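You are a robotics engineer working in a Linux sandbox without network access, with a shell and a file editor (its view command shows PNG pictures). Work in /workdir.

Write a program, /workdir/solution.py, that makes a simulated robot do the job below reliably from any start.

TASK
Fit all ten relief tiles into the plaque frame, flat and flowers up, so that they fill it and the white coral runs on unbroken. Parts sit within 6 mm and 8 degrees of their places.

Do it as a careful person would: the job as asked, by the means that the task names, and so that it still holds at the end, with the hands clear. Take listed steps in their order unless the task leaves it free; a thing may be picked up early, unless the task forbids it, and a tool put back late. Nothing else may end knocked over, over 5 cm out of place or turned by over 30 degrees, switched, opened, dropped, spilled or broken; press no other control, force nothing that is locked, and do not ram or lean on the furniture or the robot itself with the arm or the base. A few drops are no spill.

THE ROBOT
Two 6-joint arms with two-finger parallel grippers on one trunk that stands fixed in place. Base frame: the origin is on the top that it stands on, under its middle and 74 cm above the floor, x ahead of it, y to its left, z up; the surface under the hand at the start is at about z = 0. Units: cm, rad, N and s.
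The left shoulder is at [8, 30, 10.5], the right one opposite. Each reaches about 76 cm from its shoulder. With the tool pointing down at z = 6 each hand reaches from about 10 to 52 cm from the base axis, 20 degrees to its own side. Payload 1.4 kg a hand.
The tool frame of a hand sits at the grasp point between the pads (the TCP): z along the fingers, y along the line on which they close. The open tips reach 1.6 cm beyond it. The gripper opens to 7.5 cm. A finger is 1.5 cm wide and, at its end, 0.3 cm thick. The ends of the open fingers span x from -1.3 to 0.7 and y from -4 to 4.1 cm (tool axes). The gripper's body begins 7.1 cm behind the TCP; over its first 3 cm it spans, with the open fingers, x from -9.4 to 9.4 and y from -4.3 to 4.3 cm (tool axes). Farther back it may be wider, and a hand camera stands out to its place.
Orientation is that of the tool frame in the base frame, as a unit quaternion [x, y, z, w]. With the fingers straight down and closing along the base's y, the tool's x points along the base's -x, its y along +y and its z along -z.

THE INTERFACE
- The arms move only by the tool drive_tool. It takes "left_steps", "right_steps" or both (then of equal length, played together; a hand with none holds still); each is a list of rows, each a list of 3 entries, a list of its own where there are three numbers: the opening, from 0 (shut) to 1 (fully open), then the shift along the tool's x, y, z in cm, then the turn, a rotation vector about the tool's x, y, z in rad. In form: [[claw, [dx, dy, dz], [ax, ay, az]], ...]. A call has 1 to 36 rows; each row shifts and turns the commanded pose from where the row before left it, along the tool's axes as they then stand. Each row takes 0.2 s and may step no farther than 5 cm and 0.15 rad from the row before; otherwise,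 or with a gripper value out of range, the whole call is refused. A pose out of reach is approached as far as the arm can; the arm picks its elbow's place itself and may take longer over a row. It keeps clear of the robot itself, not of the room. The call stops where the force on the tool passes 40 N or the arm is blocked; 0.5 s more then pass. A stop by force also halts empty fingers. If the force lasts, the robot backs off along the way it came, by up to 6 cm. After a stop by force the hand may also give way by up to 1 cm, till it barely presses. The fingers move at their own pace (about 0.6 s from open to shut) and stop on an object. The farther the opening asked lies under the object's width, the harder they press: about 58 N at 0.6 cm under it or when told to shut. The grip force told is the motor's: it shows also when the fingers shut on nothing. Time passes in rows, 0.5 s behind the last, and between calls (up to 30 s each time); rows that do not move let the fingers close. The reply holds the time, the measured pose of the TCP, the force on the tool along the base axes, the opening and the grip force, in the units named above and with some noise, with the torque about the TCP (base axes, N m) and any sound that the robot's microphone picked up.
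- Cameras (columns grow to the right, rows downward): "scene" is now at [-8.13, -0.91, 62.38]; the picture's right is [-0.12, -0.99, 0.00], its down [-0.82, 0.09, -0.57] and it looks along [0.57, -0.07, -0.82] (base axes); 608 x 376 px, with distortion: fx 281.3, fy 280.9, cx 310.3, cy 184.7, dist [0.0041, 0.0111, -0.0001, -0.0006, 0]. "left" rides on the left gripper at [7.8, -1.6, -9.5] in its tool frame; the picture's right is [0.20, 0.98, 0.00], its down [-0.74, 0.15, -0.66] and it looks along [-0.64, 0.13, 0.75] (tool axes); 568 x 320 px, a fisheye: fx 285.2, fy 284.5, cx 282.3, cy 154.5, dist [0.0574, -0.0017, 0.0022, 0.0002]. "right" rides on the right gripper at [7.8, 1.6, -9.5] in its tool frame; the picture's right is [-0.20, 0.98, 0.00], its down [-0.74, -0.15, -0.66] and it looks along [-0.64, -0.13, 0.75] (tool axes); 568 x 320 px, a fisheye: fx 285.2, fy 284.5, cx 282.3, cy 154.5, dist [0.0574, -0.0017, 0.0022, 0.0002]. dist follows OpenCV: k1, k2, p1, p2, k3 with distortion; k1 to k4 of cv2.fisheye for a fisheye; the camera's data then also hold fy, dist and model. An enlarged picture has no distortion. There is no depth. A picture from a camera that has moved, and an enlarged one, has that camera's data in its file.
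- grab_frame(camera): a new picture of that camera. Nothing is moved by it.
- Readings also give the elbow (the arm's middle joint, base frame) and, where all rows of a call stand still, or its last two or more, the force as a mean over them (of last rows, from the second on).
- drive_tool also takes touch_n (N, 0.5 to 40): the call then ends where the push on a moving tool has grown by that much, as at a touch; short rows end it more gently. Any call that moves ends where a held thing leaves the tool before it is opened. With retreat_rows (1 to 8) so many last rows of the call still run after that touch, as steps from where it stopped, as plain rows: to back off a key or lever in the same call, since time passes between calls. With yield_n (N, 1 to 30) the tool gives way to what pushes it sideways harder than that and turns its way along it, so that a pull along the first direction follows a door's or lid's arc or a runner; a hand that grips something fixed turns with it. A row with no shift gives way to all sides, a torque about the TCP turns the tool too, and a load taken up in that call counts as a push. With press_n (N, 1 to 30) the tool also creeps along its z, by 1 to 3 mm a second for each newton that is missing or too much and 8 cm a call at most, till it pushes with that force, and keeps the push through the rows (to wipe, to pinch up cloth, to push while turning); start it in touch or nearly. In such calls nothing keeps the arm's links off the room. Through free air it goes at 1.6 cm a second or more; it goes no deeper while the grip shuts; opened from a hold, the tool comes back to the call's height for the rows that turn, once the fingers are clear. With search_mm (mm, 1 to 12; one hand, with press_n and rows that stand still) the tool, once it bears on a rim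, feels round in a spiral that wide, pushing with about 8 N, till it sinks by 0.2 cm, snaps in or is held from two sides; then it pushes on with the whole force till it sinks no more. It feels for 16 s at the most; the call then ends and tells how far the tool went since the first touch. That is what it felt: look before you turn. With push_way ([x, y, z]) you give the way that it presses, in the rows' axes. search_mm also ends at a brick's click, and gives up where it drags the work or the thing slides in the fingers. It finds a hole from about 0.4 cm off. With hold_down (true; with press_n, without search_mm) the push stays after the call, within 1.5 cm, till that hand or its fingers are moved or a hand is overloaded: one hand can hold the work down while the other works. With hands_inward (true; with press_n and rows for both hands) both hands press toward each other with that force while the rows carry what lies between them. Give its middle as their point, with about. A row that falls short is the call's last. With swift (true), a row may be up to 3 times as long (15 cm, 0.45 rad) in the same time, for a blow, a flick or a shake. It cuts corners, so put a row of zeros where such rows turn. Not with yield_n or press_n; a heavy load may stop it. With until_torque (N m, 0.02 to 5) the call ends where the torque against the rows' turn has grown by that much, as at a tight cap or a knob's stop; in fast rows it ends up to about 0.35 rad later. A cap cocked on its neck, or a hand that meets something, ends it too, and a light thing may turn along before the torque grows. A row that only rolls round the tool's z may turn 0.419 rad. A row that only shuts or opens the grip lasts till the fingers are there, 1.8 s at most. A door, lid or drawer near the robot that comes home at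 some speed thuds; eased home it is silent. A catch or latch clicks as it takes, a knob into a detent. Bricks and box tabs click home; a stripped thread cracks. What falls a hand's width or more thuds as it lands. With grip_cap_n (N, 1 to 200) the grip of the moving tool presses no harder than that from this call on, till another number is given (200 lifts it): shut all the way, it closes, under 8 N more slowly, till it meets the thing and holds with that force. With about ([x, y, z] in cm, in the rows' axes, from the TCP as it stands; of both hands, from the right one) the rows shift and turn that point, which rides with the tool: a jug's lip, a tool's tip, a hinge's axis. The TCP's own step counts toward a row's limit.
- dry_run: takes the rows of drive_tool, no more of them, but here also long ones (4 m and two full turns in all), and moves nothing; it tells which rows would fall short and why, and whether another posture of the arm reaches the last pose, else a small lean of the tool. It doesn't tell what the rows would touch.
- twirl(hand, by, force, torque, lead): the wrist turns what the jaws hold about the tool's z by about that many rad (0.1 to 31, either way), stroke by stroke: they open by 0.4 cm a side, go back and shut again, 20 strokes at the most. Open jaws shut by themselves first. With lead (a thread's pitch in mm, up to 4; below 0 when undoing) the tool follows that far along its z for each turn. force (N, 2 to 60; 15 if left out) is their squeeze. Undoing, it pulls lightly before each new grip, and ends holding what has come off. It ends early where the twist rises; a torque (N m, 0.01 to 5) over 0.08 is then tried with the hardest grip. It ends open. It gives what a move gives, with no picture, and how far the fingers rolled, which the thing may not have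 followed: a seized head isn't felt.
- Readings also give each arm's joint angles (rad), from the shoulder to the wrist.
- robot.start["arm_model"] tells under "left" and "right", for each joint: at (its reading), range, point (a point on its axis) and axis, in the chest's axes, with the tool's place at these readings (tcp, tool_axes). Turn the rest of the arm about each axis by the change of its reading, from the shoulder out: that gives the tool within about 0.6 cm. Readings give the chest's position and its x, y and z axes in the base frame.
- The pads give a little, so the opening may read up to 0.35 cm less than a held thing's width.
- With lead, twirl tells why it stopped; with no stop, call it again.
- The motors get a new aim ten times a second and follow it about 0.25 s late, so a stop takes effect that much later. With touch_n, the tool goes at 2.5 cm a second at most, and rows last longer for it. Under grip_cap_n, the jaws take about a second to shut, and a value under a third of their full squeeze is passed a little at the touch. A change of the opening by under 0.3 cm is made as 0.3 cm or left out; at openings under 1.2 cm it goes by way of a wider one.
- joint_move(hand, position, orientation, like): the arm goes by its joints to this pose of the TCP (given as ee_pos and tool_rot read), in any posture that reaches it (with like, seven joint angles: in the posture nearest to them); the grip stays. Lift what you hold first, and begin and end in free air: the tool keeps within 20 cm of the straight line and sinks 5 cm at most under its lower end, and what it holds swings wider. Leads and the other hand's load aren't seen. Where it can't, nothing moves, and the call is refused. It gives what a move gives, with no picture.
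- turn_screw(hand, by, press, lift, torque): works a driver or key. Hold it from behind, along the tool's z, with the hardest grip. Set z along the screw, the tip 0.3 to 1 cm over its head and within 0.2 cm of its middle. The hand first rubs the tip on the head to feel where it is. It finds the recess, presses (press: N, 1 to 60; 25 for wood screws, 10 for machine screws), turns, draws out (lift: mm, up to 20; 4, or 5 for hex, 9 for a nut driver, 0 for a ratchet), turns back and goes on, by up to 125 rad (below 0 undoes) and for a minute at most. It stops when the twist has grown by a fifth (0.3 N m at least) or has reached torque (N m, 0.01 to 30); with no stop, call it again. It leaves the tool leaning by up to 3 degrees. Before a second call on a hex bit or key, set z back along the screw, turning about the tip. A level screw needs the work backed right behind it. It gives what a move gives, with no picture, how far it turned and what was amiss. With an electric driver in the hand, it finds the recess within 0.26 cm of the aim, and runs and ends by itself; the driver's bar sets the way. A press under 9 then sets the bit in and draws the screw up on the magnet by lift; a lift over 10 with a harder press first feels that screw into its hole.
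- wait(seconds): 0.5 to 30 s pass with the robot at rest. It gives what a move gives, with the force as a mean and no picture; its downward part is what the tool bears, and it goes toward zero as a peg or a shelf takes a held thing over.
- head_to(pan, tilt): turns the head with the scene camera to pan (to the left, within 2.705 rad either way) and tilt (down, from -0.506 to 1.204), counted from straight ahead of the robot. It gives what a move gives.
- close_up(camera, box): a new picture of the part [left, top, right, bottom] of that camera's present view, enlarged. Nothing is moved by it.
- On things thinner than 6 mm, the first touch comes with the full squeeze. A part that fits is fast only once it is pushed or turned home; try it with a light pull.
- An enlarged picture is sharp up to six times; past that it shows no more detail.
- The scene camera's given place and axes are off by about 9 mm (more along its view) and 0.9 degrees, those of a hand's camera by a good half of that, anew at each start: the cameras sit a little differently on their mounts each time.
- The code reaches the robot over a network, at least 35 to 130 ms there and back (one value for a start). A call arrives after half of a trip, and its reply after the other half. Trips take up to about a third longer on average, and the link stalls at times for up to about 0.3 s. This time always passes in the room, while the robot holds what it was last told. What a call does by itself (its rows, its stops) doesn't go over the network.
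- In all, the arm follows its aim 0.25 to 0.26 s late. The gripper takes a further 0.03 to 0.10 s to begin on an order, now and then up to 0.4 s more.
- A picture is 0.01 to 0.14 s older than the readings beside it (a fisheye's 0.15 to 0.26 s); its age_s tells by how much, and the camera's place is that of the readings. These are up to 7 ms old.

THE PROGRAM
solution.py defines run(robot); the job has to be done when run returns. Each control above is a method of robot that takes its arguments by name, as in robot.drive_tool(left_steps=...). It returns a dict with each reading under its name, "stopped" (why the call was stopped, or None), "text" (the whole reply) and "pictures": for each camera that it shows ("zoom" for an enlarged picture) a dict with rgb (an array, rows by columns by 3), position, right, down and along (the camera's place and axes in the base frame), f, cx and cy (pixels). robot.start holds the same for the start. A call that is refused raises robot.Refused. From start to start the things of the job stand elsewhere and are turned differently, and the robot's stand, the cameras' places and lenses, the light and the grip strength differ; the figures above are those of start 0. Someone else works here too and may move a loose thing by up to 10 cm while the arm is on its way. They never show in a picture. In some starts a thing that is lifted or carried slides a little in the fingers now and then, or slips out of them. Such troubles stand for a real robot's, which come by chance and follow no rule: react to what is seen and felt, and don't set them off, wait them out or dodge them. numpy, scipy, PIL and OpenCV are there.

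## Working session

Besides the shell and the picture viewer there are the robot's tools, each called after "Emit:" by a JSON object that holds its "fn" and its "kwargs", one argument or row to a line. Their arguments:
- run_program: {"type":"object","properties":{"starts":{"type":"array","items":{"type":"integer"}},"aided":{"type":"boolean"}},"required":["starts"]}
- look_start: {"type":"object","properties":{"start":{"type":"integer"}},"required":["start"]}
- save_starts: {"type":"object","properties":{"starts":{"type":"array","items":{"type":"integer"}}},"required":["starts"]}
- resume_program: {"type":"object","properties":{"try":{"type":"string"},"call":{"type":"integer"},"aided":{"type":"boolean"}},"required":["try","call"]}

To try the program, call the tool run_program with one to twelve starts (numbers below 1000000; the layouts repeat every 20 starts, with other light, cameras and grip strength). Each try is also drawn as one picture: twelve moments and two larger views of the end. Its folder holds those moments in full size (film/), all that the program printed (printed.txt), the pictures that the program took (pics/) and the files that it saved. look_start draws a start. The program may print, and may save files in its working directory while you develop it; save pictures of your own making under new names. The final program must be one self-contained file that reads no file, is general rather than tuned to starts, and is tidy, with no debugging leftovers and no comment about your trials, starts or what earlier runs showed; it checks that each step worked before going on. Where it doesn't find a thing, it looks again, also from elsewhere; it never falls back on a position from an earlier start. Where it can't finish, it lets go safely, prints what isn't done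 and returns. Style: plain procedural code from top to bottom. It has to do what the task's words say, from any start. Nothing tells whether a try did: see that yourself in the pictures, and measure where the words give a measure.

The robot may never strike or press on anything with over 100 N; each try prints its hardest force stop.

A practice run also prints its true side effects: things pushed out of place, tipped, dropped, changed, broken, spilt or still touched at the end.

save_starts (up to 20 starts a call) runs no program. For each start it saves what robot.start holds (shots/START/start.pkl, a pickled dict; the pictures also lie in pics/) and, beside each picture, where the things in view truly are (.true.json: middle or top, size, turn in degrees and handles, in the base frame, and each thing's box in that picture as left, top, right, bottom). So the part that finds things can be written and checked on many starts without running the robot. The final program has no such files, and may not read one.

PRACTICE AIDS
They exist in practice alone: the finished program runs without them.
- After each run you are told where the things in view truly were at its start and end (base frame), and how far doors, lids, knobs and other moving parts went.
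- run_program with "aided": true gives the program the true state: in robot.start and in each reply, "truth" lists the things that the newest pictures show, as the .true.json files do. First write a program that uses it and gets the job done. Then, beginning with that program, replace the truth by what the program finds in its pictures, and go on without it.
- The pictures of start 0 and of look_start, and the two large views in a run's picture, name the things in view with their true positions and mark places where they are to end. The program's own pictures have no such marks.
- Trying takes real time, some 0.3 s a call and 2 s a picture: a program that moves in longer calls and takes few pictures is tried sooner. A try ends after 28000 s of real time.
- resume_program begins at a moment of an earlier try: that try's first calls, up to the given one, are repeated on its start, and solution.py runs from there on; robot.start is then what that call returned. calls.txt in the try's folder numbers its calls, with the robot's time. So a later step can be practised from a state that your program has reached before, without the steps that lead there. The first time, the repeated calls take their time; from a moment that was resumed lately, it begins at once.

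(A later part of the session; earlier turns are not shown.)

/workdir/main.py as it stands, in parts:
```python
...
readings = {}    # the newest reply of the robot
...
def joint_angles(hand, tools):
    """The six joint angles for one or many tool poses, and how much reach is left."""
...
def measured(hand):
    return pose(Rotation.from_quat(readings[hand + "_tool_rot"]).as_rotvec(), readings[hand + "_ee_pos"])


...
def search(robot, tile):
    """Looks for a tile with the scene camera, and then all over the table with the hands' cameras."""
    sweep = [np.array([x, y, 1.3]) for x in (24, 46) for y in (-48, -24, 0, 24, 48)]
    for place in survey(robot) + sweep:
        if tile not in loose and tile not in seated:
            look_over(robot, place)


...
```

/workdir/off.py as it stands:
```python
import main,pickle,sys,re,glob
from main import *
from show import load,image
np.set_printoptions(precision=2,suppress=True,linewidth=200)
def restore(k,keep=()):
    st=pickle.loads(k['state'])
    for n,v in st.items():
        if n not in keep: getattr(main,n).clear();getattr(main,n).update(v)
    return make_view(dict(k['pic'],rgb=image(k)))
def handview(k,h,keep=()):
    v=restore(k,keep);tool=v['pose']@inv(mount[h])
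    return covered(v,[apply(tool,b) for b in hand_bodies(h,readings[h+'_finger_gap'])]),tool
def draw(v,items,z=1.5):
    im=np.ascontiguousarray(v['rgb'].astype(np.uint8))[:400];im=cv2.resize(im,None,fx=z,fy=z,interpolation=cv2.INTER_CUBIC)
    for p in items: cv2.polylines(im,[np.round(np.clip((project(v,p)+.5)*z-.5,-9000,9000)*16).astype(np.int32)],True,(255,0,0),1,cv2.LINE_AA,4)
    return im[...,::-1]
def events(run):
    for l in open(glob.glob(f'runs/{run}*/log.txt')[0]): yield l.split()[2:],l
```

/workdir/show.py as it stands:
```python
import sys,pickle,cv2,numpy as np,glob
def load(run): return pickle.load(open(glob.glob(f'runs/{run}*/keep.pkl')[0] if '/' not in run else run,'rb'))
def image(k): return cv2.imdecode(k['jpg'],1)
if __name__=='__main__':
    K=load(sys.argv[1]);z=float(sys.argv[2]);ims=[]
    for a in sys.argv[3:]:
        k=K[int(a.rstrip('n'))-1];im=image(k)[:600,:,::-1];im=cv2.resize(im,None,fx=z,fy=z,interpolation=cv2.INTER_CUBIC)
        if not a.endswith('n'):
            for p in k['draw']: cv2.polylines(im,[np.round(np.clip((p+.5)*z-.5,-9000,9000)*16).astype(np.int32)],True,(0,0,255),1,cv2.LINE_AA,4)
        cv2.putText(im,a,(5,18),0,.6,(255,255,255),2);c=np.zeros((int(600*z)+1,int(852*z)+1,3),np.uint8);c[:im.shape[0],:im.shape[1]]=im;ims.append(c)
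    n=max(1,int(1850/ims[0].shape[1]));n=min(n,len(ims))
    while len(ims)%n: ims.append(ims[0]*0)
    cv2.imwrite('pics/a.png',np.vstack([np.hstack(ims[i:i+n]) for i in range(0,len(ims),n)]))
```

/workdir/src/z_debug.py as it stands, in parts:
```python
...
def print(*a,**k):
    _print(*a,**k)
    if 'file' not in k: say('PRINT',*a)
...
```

```bash
cd /workdir && cat > seq.py <<'E'
import sys,re
lo,hi=int(sys.argv[2]),int(sys.argv[3]);out=''
for n,l in enumerate(open(f'runs/{sys.argv[1]}/log.txt'),1):
    if not lo<=n<=hi: continue
    w=l.split()
    if len(w)<3: continue
    if w[2]=='held': out=w[1]+' '+w[4]+' '+w[6]+' mv'+re.search(r'moved (\[.*?\])',l)[1]+' F'+l.split(' F ')[1].strip()
    elif w[2]=='plaque': out+=' pl '+w[5]
    elif w[2]=='lie': print(re.sub(' +',' ',out+' '+' '.join(w[4:])));out=''
    else: print(l.strip()[:200])
E
mv seq.py sq.py; python3 sq.py 010_start3 418 475; echo; python3 sq.py 010_start3 625 665
```

```text
745.4 c577 seat 3 left [-0.98  0.69  1.19  1.15 -0.08 -0.75]
c581 p180 0.94/1 mv[ 0.01 -0.01 0.01 0.14 -0.32 -2.04] F[-2.1, 2.6, -3.6] pl 0.70/3 off [1. 0.95 2.41] z 5.68..5.82 entry [-0.03 0.08 0. ] clear -1.10 of 0.11
c584 p181 0.91/1 mv[-0.01 -0. 0. -0.07 -0.06 -0.04] F[2.1, -2.9, -0.1] pl 0.65/8 off [ 0.33 -0.06 0.13] z 2.90..2.92 entry [-0.03 0.09 -0. ] clear -0.26 of 0.11
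c587 p182 0.88/1 mv[-0. 0. 0. 0.04 -0.05 0.01] F[-0.8, 1.1, -0.8] pl 0.60/14 off [ 0.36 -0.07 -0.08] z 1.34..1.38 entry [-0.02 0.09 -0. ] clear -0.29 of 0.10
c590 p183 0.89/1 mv[-0. -0. -0. 0.01 -0.07 -0.03] F[-1.2, 1.8, -2.4] pl 0.61/14 off [ 0.42 -0.04 -0.11] z 1.31..1.38 entry [-0.02 0.09 -0. ] clear -0.34 of 0.10
c593 p184 0.90/1 mv[-0. 0. 0. 0.04 -0.08 -0.01] F[-2.4, 2.9, -1.1] pl 0.60/14 off [0.43 0.04 0.08] z 1.49..1.53 entry [-0.02 0.09 -0. ] clear -0.36 of 0.10
c596 p185 0.88/1 mv[ 0. -0. -0. -0.01 0.05 -0.01] F[0.6, -1.0, -0.8] pl 0.60/14 off [ 0.3 -0.02 -0.08] z 1.30..1.32 entry [-0.02 0.09 -0. ] clear -0.23 of 0.10
c599 p186 0.88/1 mv[-0. 0. -0. -0.01 -0.03 -0.01] F[-2.3, 2.7, -1.6] pl 0.61/14 off [ 0.39 0.03 -0.08] z 1.41..1.43 entry [-0.02 0.08 -0. ] clear -0.31 of 0.10
c602 p187 0.89/1 mv[ 0. -0. 0. -0.01 -0. -0.02] F[-1.6, 3.7, -0.7] pl 0.61/14 off [ 0.41 0.04 -0.06] z 1.43..1.45 entry [-0.02 0.08 -0. ] clear -0.33 of 0.10
c605 p188 0.89/1 mv[-0. -0. 0. 0.02 0. 0.01] F[-2.1, 1.9, -1.8] pl 0.59/16 off [ 0.43 0.05 -0.08] z 1.40..1.43 entry [-0.02 0.07 -0. ] clear -0.36 of 0.10
c608 p189 0.88/1 mv[-0. -0. 0. 0.05 0.03 -0.02] F[-0.2, 0.2, -2.0] pl 0.60/16 off [ 0.31 -0.05 -0.1 ] z 1.27..1.30 entry [-0.02 0.06 -0. ] clear -0.23 of 0.10
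c611 p190 0.88/1 mv[-0. 0. 0. 0.02 0.01 -0.01] F[1.8, -3.2, -0.3] pl 0.59/17 off [ 0.29 -0.08 -0.15] z 1.12..1.15 entry [-0.03 0.03 0. ] clear -0.22 of 0.11
c614 p191 0.89/1 mv[-0. -0. -0. -0.06 -0.05 -0.03] F[-2.3, 3.6, -1.6] pl 0.56/20 off [0.34 0.01 0. ] z 1.50..1.65 entry [-0.02 0.04 -0. ] clear -0.26 of 0.10
c617 p192 0.90/1 mv[ 0. 0. -0. 0.01 -0.04 0.02] F[-1.1, 0.2, 0.3] pl 0.61/14 off [ 0.39 -0.03 -0.09] z 1.43..1.54 entry [-0.03 0.02 0. ] clear -0.31 of 0.10
c620 p193 0.89/1 mv[ 0. -0. -0. -0.03 0.07 -0.06] F[-1.1, -0.5, -1.2] pl 0.60/15 off [ 0.45 -0.15 -0.17] z 1.40..1.49 entry [-0.05 0.01 0. ] clear -0.38 of 0.09
c623 p194 0.88/1 mv[-0. -0. 0. 0.03 -0.04 0. ] F[0.6, 0.2, 0.3] pl 0.59/16 off [ 0.3 -0.06 0.01] z 1.35..1.38 entry [-0.07 0. 0. ] clear -0.22 of 0.08
c626 p195 0.88/1 mv[ 0. -0. -0. -0.02 -0.02 -0.01] F[-1.6, 1.3, -0.6] pl 0.59/16 off [ 0.32 -0.02 -0. ] z 1.45..1.50 entry [-0.07 -0. 0. ] clear -0.24 of 0.08
c629 p196 0.87/1 mv[-0. 0. 0. 0.1 0.02 0.02] F[0.1, -1.9, -0.3] pl 0.60/15 off [ 0.19 -0.1 -0.04] z 1.31..1.33 entry [-0.07 -0.01 0. ] clear -0.11 of 0.07
c632 p197 0.88/1 mv[-0. -0. 0.02 0.16 0.12 0.05] F[2.1, -3.9, -0.9] pl 0.58/18 off [ 0.13 -0.19 -0.11] z 1.15..1.22 entry [-0.08 -0.01 0. ] clear -0.11 of 0.07
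c635 p198 0.88/1 mv[ 0.01 -0. -0.02 -0.23 -0.09 -0.11] F[1.9, -3.4, -0.6] pl 0.59/16 off [ 0.17 -0.15 -0. ] z 1.35..1.38 entry [-0.09 -0.01 0. ] clear -0.09 of 0.07

 off [0.02 0.51 0.16] z 1.49..1.52 entry [-0.06 0.19 0. ] clear -0.13 of 0.14
c805 p251 0.86/1 mv[-0. -0. 0. -0.03 -0.04 -0.03] F[-0.6, 1.0, -1.4] pl 0.67/6 off [0.02 0.5 0.2 ] z 1.49..1.51 entry [-0.06 0.19 0. ] clear -0.12 of 0.14
c808 p252 0.85/1 mv[ 0. -0. 0.01 0.31 0.29 0.08] F[-1.3, 2.0, -2.3] pl 0.67/6 off [-0.11 0.31 -0.07] z 1.24..1.33 entry [-0.07 0.19 0. ] clear 0.02 of 0.15
c811 p253 0.85/1 mv[-0. 0. 0. -0.03 -0.1 -0.01] F[-0.1, 1.3, 4.3] pl 0.67/7 off [ 0.02 0.27 -0.41] z 0.85..0.94 entry [-0.07 0.2 0. ] clear 0.04 of 0.15
c814 p254 0.85/1 mv[ 0. 0. -0. 0. 0.02 0. ] F[-3.5, 3.3, 4.6] pl 0.65/9 off [ 0.02 0.3 -0.16] z 0.89..0.94 entry [-0.07 0.19 0. ] clear 0.05 of 0.15
c817 p255 0.85/1 mv[ 0. 0. -0.01 -0.15 -0.09 -0.03] F[1.2, -3.0, 8.7] pl 0.67/7 off [0.04 0.32 0.32] z 0.86..0.95 entry [-0.06 0.19 0. ] clear 0.01 of 0.14
c820 p256 0.85/1 mv[ 0.01 -0.01 -0.02 -0.3 -0.06 -0.1 ] F[-0.8, -0.1, -0.8] pl 0.68/5 off [0.05 0.33 0.35] z 1.42..1.46 entry [-0.07 0.2 0. ] clear 0.00 of 0.15
c823 p257 0.85/1 mv[-0. -0. -0. 0.04 -0.05 0.01] F[-1.6, 3.4, -2.2] pl 0.68/5 off [-0.04 0.31 0.23] z 1.52..1.54 entry [-0.07 0.2 0. ] clear 0.06 of 0.15
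c826 p258 0.83/1 mv[-0. 0.01 0.02 0.26 0.25 0.07] F[0.0, 0.4, -1.1] pl 0.66/8 off [-0.06 0.18 0.07] z 0.48..0.61 entry [-0.07 0.21 0. ] clear 0.14 of 0.15
c829 p259 0.94/1 mv[-0. 0. 0.02 0.12 0.14 0.04] F[0.6, -0.9, 0.3] pl 0.64/10 off [-0.05 0.19 -0.03] z 0.09..0.21 entry [-0.07 0.22 0. ] clear 0.12 of 0.15
c832 p260 0.94/1 mv[ 0. 0. -0. -0.01 0.03 -0.02] F[2.4, -3.8, 0.2] pl 0.66/8 off [-0.06 0.2 0.01] z 0.10..0.17 entry [-0.07 0.23 0. ] clear 0.14 of 0.15
c835 p261 0.94/1 mv[ 0. -0. -0. 0.06 -0.04 0.02] F[2.4, -1.2, -0.8] pl 0.67/7 off [-0.05 0.19 -0.08] z 0.14..0.19 entry [-0.07 0.24 0. ] clear 0.13 of 0.15
c838 p262 0.93/1 mv[ 0. -0. 0.02 0.19 0.45 0.07] F[3.8, -3.6, 1.8] pl 0.67/6 off [-0.05 0.17 0.01] z 0.18..0.25 entry [-0.07 0.25 0. ] clear 0.13 of 0.15
 pl 0.71/1 off [-0.05 0.17 0.03] z 0.02..0.08 entry [-0.06 0.22 0. ] clear 0.13 of 0.14
1071.2 c842   judge left 3 p263 share 0.96/1 OK
1071.2 c842 SEATED 3 1:[-0.07  0.16 -0.59] 7:[-0.06  0.05  0.38] 5:[0.08 0.21 0.54] 4:[ 0.04  0.21 -0.4 ] 8:[-0.06  0.16  0.22] 2:[ 0.01 -0.11  0.1 ] 0:[ 0.2  -0.    0.27] 9:[ 0.04  0.09 -0.17] 6:[-0.
```

```bash
cd /workdir && python3 - <<'E'
from off import *
for run,ids in (('010_start3',list(range(181,200))+list(range(250,262))),('010_start2',list(range(183,194)))):
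    K=load(run);prev=None
    for i in ids:
        st=pickle.loads(K[i-1]['state']);readings.update(st['readings']);c=st['command']['left'];m=measured('left')
        qc=joint_angles('left',c)[0];qm=joint_angles('left',m)[0]
        if prev is not None: print(i,'dcmd',(c-prev[0])[:3,3],'dmeas',(m-prev[1])[:3,3],'cmd-meas',(c-m)[:3,3],'dq(mrad)',(1000*(qc-qm)).round().astype(int),'' if run[-1]=='3' else np.array(readings['left_joint angles']))
        prev=c,m
    print()
E
```

```text
182 dcmd [ 0.07  0.07 -1.54] dmeas [ 0.06 -0.03 -1.55] cmd-meas [ 0.24  0.32 -0.12] dq(mrad) [  9  -2   9  -2  -2 -14] 
183 dcmd [0.07 0.05 0.01] dmeas [ 0.1  -0.02 -0.01] cmd-meas [ 0.2  0.4 -0.1] dq(mrad) [ 10  -1   6   4  -5 -12] 
184 dcmd [0.07 0.07 0.01] dmeas [0.12 0.08 0.14] cmd-meas [ 0.15  0.39 -0.22] dq(mrad) [  7   2   7   3   0 -11] 
185 dcmd [-0.01  0.03 -0.06] dmeas [-0.1   0.1  -0.17] cmd-meas [ 0.24  0.32 -0.12] dq(mrad) [ 8  6 -4  9  0 -9] 
186 dcmd [ 0.02 -0.01  0.06] dmeas [ 0.06 -0.1   0.1 ] cmd-meas [ 0.2   0.41 -0.16] dq(mrad) [ 8  0  7  3  2 -6] 
187 dcmd [-0.02 -0.01 -0.04] dmeas [-0.04 -0.04  0.03] cmd-meas [ 0.22  0.44 -0.22] dq(mrad) [ 9 -2 12 -3  2 -5] 
188 dcmd [-0.05 -0.02  0.02] dmeas [0.01 0.   0.  ] cmd-meas [ 0.16  0.42 -0.2 ] dq(mrad) [ 8 -3 13 -3  2 -3] 
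189 dcmd [-0.04  0.01  0.02] dmeas [-0.09  0.09 -0.09] cmd-meas [ 0.22  0.34 -0.09] dq(mrad) [ 8 -5 13 -6  1 -3] 
190 dcmd [ 0.03 -0.02  0.08] dmeas [ 0.02  0.01 -0.09] cmd-meas [0.23 0.31 0.08] dq(mrad) [ 8 -1 -1  6  2 -4] 
191 dcmd [0.03 0.02 0.17] dmeas [ 0.02 -0.05  0.29] cmd-meas [ 0.24  0.39 -0.04] dq(mrad) [ 9 -4  8  0  0 -7] 
192 dcmd [-0.08 -0.09 -0.2 ] dmeas [-0.07 -0.06  0.  ] cmd-meas [ 0.23  0.36 -0.25] dq(mrad) [ 7  7 -1  6  6 -2] 
193 dcmd [-0.    0.07 -0.04] dmeas [ 0.04  0.03 -0.04] cmd-meas [ 0.19  0.4  -0.25] dq(mrad) [ 9  5  2  6  0 -5] 
194 dcmd [0.1  0.1  0.03] dmeas [ 0.15  0.15 -0.05] cmd-meas [ 0.14  0.35 -0.17] dq(mrad) [ 8  1  5  4 -3 -8] 
195 dcmd [0.01 0.02 0.04] dmeas [0.04 0.01 0.12] cmd-meas [ 0.11  0.36 -0.25] dq(mrad) [ 8  1  8  1 -3 -8] 
196 dcmd [-0.02 -0.01 -0.02] dmeas [-0.09  0.08 -0.15] cmd-meas [ 0.18  0.27 -0.13] dq(mrad) [ 9  1  3  2 -5 -6] 
197 dcmd [0.02 0.   0.05] dmeas [-0.06  0.09 -0.1 ] cmd-meas [0.26 0.18 0.03] dq(mrad) [ 8  1 -2  3 -3 -7] 
198 dcmd [0.06 0.01 0.15] dmeas [ 0.03 -0.06  0.19] cmd-meas [ 0.28  0.26 -0.01] dq(mrad) [ 9 -3  6 -3 -1 -6] 
199 dcmd [ 0.04 -0.01 -0.02] dmeas [0.   0.01 0.01] cmd-meas [ 0.33  0.24 -0.05] dq(mrad) [ 9  2 -2  3 -1 -8] 
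250 dcmd [-0.29 -0.16 -0.14] dmeas [ 0.42 -0.04  0.07] cmd-meas [-0.38  0.12 -0.26] dq(mrad) [ -5 -10  27 -13  -1  -1] 
251 dcmd [-0.09 -0.04 -0.04] dmeas [-0.03 -0.02  0.01] cmd-meas [-0.45  0.1  -0.31] dq(mrad) [ -9 -13  33 -18   4   3] 
252 dcmd [-0.03 -0.03  0.01] dmeas [-0.16  0.11 -0.2 ] cmd-meas [-0.32 -0.04 -0.09] dq(mrad) [ -7  -8  17 -10   1   4] 
253 dcmd [-0.01 -0.1  -0.86] dmeas [ 0.07 -0.04 -0.44] cmd-meas [-0.39 -0.1  -0.51] dq(mrad) [ -7  -6  30 -26  -5   6] 
254 dcmd [ 0.16  0.06 -0.11] dmeas [ 0.06  0.03 -0.06] cmd-meas [-0.29 -0.07 -0.56] dq(mrad) [ -3  -2  25 -23  -8   6] 
255 dcmd [ 0.01  0.05 -0.06] dmeas [0.02 0.   0.01] cmd-meas [-0.3  -0.02 -0.63] dq(mrad) [ -2  -2  28 -23 -11   0] 
256 dcmd [0.   0.07 0.97] dmeas [ 0.   -0.01  0.57] cmd-meas [-0.3   0.06 -0.23] dq(mrad) [-3 -4 15 -6 -6 -2] 
257 dcmd [-0.    0.02  0.05] dmeas [-0.07 -0.01  0.11] cmd-meas [-0.23  0.09 -0.29] dq(mrad) [-2  0 12 -4 -4 -2] 
258 dcmd [-0.05 -0.1  -0.95] dmeas [-0.08  0.09 -0.98] cmd-meas [-0.2  -0.11 -0.26] dq(mrad) [-6  0 10 -9  1 -2] 
259 dcmd [ 0.06 -0.02 -0.35] dmeas [-0.01 -0.05 -0.35] cmd-meas [-0.13 -0.07 -0.26] dq(mrad) [ -6  -7  21 -21   5   1] 
260 dcmd [-0.17 -0.06  0.02] dmeas [-0.09 -0.02 -0.03] cmd-meas [-0.21 -0.11 -0.2 ] dq(mrad) [ -8  -9  23 -23   8   7] 
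261 dcmd [-0.15 -0.08  0.02] dmeas [-0.08 -0.09  0.  ] cmd-meas [-0.28 -0.1  -0.19] dq(mrad) [ -9 -13  29 -27   7  10] 

184 dcmd [ 3.71 -1.5  -5.23] dmeas [ 2.87 -1.47 -4.69] cmd-meas [ 0.79 -0.13 -0.81] dq(mrad) [ -6  61 -79  40 -13  13] [-0.63  1.11  0.    0.32  1.46  1.48  0.05]
185 dcmd [-0.57 -0.13 -1.08] dmeas [-0.62 -0.12 -1.31] cmd-meas [ 0.85 -0.14 -0.58] dq(mrad) [  -7   98 -161   89  -11   15] [-0.64  1.09  0.    0.4   1.43  1.48  0.06]
186 dcmd [0.59 0.9  1.08] dmeas [0.02 0.02 0.05] cmd-meas [1.41 0.74 0.45] dq(mrad) [  -2   84 -166   76   -4   21] [-0.64  1.09  0.    0.4   1.43  1.48  0.06]
187 dcmd [-70.21   1.24   4.73] dmeas [-68.66   1.8    4.53] cmd-meas [-0.14  0.18  0.65] dq(mrad) [ -4   2 -29  17   9  -1] [-2.3   0.55  0.    1.18  1.23  1.56  0.  ]
188 dcmd [69.26 -2.32 -0.01] dmeas [69.12 -2.13  0.75] cmd-meas [-0.   -0.01 -0.11] dq(mrad) [ -2   9 -12  10   6  -5] [-0.64  0.73  0.    0.89  1.09  1.48  0.09]
189 dcmd [ 0.91  0.43 -4.79] dmeas [ 1.    0.45 -4.47] cmd-meas [-0.09 -0.03 -0.43] dq(mrad) [ -3  54 -88  64  12  -3] [-0.63  1.13  0.    0.3   1.43  1.48  0.1 ]
190 dcmd [-0.53  0.1  -0.6 ] dmeas [-0.45 -0.01 -0.71] cmd-meas [-0.17  0.08 -0.32] dq(mrad) [ -1  54 -93  66  12   0] [-0.64  1.15  0.    0.29  1.45  1.48  0.1 ]
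191 dcmd [-0.06  0.46  0.37] dmeas [-0.27  0.4  -0.06] cmd-meas [0.04 0.14 0.11] dq(mrad) [ -2  37 -77  47  12   1] [-0.64  1.13  0.    0.32  1.44  1.48  0.1 ]
192 dcmd [-0.32 -0.82 -2.35] dmeas [-0.25 -0.74 -1.62] cmd-meas [-0.04  0.05 -0.62] dq(mrad) [ -1  45 -62  43   7  -1] [-0.63  0.93  0.    0.78  1.16  1.49  0.11]
193 dcmd [ 0.07 -0.24  0.23] dmeas [ 0.07 -0.4  -0.45] cmd-meas [-0.04  0.22  0.06] dq(mrad) [  0   8 -18  16   9  -6] [-0.61  0.59  0.    1.45  0.53  1.53  0.14]
```

```bash
cd /workdir && wc -l src/*.py && cat build.sh && cut -c1-220 src/a_parts.py | head -220
```

```text
  191 src/a_parts.py
  331 src/b_vision.py
  173 src/c_arm.py
   62 src/d_plan.py
  334 src/e_task.py
   71 src/z_debug.py
 1162 total
#!/bin/sh
cd /workdir
cat src/a_parts.py src/b_vision.py src/c_arm.py src/d_plan.py src/e_task.py > main.py
if [ "$1" = final ]; then cp main.py solution.py; else cat main.py src/z_debug.py > solution.py; fi
python3 -c "import main"
"""Fits ten relief tiles into the plaque frame, carrying each by its flower.

The scene camera finds the frame and the tiles. A hand camera guides the grasp and then,
seeing the held tile, the frame and the seated tiles together, guides the tile into its place.
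Units are cm, rad and N; a pose is a 4 x 4 matrix in the base frame.
"""
import cv2
import numpy as np
from numpy.linalg import inv, norm
from scipy.optimize import linprog
from scipy.spatial.transform import Rotation


class Trouble(Exception):
    """A step did not work out."""


# ---------------------------------------------------------------- geometry

def pose(turn=(0, 0, 0), at=(0, 0, 0)):
    matrix = np.eye(4)
    matrix[:3, :3] = Rotation.from_rotvec(turn).as_matrix()
    matrix[:3, 3] = at
    return matrix


def up(height):
    return pose(at=(0, 0, height))


def planar(offset):
    return pose((0, 0, offset[2]), (offset[0], offset[1], 0))


def apply(matrix, points):
    return np.asarray(points) @ matrix[:3, :3].T + matrix[:3, 3]


def difference(start, end):
    """The shift and the rotation vector that lead from one pose to another."""
    turn = Rotation.from_matrix(end[:3, :3] @ start[:3, :3].T).as_rotvec()
    return np.r_[end[:3, 3] - start[:3, 3], turn]


def distance(start, end, lever):
    """How far apart two poses are, with the turn counted at the end of a lever."""
    return norm(difference(start, end) * (1, 1, 1, lever, lever, lever))


def nudge(matrix, change):
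    moved = pose(change[3:]) @ matrix
    moved[:3, 3] = matrix[:3, 3] + change[:3]
    return moved


def heading(matrix):
    return np.arctan2(matrix[1, 0], matrix[0, 0])


def flat(corners, height=0.0):
    return np.c_[corners, np.full(len(corners), height)]


def rectangle(half):
    return np.array([(-1, -1), (1, -1), (1, 1), (-1, 1)]) * half


def trace(corners, step, channel):
    """Edge points along a polygon: each a place, the direction of its side and the channel that shows it."""
    points = []
    for a, b in zip(corners, np.roll(corners, -1, 0)):
        length = norm(b - a)
        for s in np.linspace(0.15, length - 0.15, max(int(length / step), 3)):
            points.append(np.r_[a + (b - a) * s / length, (b - a) / length, channel])
    return np.array(points)


# ---------------------------------------------------------------- the parts

# Outlines of the tiles in the finished picture, about the middle of the frame's opening.
OUTLINES = [np.array(corners) for corners in (
    [(1.173, -8.414), (7.870, -8.414), (6.585, -1.268), (3.739, -1.089), (0.539, -5.417)],
    [(-12.414, 0.681), (-8.687, 1.354), (-5.887, 8.414), (-12.414, 8.414)],
    [(0.423, -5.284), (3.596, -0.993), (0.993, 2.560), (-0.703, 2.757), (-4.782, -1.494), (-4.446, -2.315)],
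    [(8.044, -8.414), (12.414, -8.414), (12.414, -0.295), (9.035, 0.321), (6.751, -1.222)],
    [(-4.747, -1.209), (-0.805, 2.900), (-4.624, 8.414), (-5.702, 8.414), (-8.513, 1.328)],
    [(-8.463, -8.414), (0.997, -8.414), (0.371, -5.454), (-4.483, -2.494)],
    [(9.081, 0.487), (12.414, -0.120), (12.414, 8.414), (7.132, 8.414)],
    [(-12.414, -8.414), (-8.670, -8.414), (-4.608, -2.373), (-5.096, -1.181), (-8.618, 1.192), (-12.414, 0.506)],
    [(-0.610, 2.919), (1.054, 2.726), (5.859, 8.414), (-4.415, 8.414)],
    [(3.754, -0.918), (6.627, -1.098), (8.914, 0.447), (6.955, 8.414), (6.084, 8.414), (1.175, 2.603)],
)]
# What lies across each side of each tile.
RIM = -1
NEIGHBOURS = [
    [RIM, 3, 9, 2, 5], [7, 4, RIM, RIM], [0, 9, 8, 4, 7, 5], [RIM, RIM, 6, 9, 0], [2, 8, RIM, 1, 7],
    [RIM, 0, 2, 7], [3, RIM, RIM, 9], [RIM, 5, 2, 4, 1, RIM], [2, 9, RIM, 4], [0, 3, 6, RIM, 8, 2],
]
ORDER = [1, 7, 5, 4, 8, 2, 0, 9, 6, 3]
THICKNESS = 0.8
PLAY = 0.08
OPENING = np.array([12.5, 8.5])
RIM_WIDTH = 2.0
RIM_HEIGHT = 2.3
RIM_ABOVE_FACES = 0.25
# The colour channels that tell the tiles, the coral and the wood apart.
BLUE, DIM, WARM, WOOD = range(4)

# A tile's own origin is on its face, under the flower, which stands at its centroid.
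MOMENTS = [cv2.moments(outline.astype(np.float32)) for outline in OUTLINES]
HOMES = [np.array([m["m10"], m["m01"], 0]) / m["m00"] for m in MOMENTS]
SHAPES = [flat(outline) - home for outline, home in zip(OUTLINES, HOMES)]
EDGES = [trace(shape, 0.15, BLUE) for shape in SHAPES]
FLOWER = np.array([(1.55 * np.cos(a), 1.55 * np.sin(a), z) for a in np.arange(12) * np.pi / 6 for z in (0, 2.0)])

# The frame's origin is in the middle of its opening, level with the faces of the seated tiles.
INNER_EDGE = trace(flat(rectangle(OPENING + 0.02)[::-1], RIM_ABOVE_FACES), 0.2, WARM)
OUTER_EDGE = trace(flat(rectangle(OPENING + RIM_WIDTH + 0.06), RIM_ABOVE_FACES), 0.4, WARM)
FLOOR_EDGE = trace(flat(rectangle(OPENING + 0.07)[::-1], -THICKNESS), 0.2, WOOD)

# What is known of the robot and of the work.
readings = {}    # the newest reply of the robot
command = {}     # hand -> pose that it was last told
jaws = {}        # hand -> opening that it was last told
mount = {}       # hand -> pose of its camera in the tool frame
fingertip = {}   # hand -> point between the front corners of the fingertips, in the tool frame
plaque = {}      # camera -> pose of the frame as that camera last saw it
coral = {}       # tile -> edge points of the coral on its face
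loose = {}       # tile -> pose where it lies
seated = {}      # tile -> (x, y, turn) off its place in the frame


def in_frame(tile, offset):
    return planar(HOMES[tile] + offset)


def contacts(tile):
    """For both ends of each side: the neighbour, the gap, and how either one's offset narrows it."""
    outline = OUTLINES[tile]
    for other, a, b in zip(NEIGHBOURS[tile], outline, np.roll(outline, -1, 0)):
        nx, ny = np.array([b[1] - a[1], a[0] - b[0]]) / norm(b - a)
        for x, y in (a, b):
            own, theirs = (np.array([nx, ny, ny * (x - HOMES[k][0]) - nx * (y - HOMES[k][1])]) for k in (tile, other))
            yield other, PLAY if other == RIM else 2 * PLAY, own, theirs


def free_room(tile):
    """Rows and gaps such that gaps - rows @ offset is the clearance of a tile to what is there now."""
    rows, gaps = [], []
    for other, gap, own, theirs in contacts(tile):
        if other == RIM or other in seated:
            rows.append(own)
            gaps.append(gap + (0 if other == RIM else theirs @ seated[other]))
    return np.reshape(rows, (-1, 3)), np.array(gaps)


def maximise(gains, rows, gaps, limits):
    """The x within its limits and with rows @ x <= gaps that gains most, kept small where it is free."""
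    limits = np.r_[limits, limits]
    cost = np.r_[-gains, gains] + 0.006 / limits
    x = linprog(cost, np.c_[rows, -rows], gaps, bounds=np.c_[0 * limits, limits]).x
    return x[:len(gains)] - x[len(gains):]


def best_entry(tile):
    """The offset at which a tile goes in with most clearance, and that clearance."""
    rows, gaps = free_room(tile)
    rows = np.c_[rows, np.ones(len(rows))]
    x = maximise(np.array([0, 0, 0, 1]), rows, np.maximum(gaps, -0.25), [0.45, 0.45, 0.03, 0.3])
    return x[:3], x[3]


def resting_offsets():
    """Where to leave each tile, within its play, so that the later ones find most room."""
    rows, gaps = [], []
    for tile in ORDER:
        for other, gap, own, theirs in contacts(tile):
            for entering in (0, 1):
                if not entering or other == RIM or ORDER.index(other) < ORDER.index(tile):
                    row = np.zeros((3, 10, 3))    # offsets at rest, offsets on entry, clearances
                    row[entering, tile] = own
                    row[0, other] -= theirs * (other != RIM)
                    row[2, tile, 0] = entering
                    rows.append(row.ravel())
                    gaps.append(gap)
    gains = np.r_[np.zeros(60), [1, 0, 0] * 10]
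    limits = [0.25, 0.25, 0.02] * 10 + [0.45, 0.45, 0.03] * 10 + [0.27] * 30
    return maximise(gains, np.array(rows), gaps, limits)[:30].reshape(10, 3)


RESTS = resting_offsets()
```

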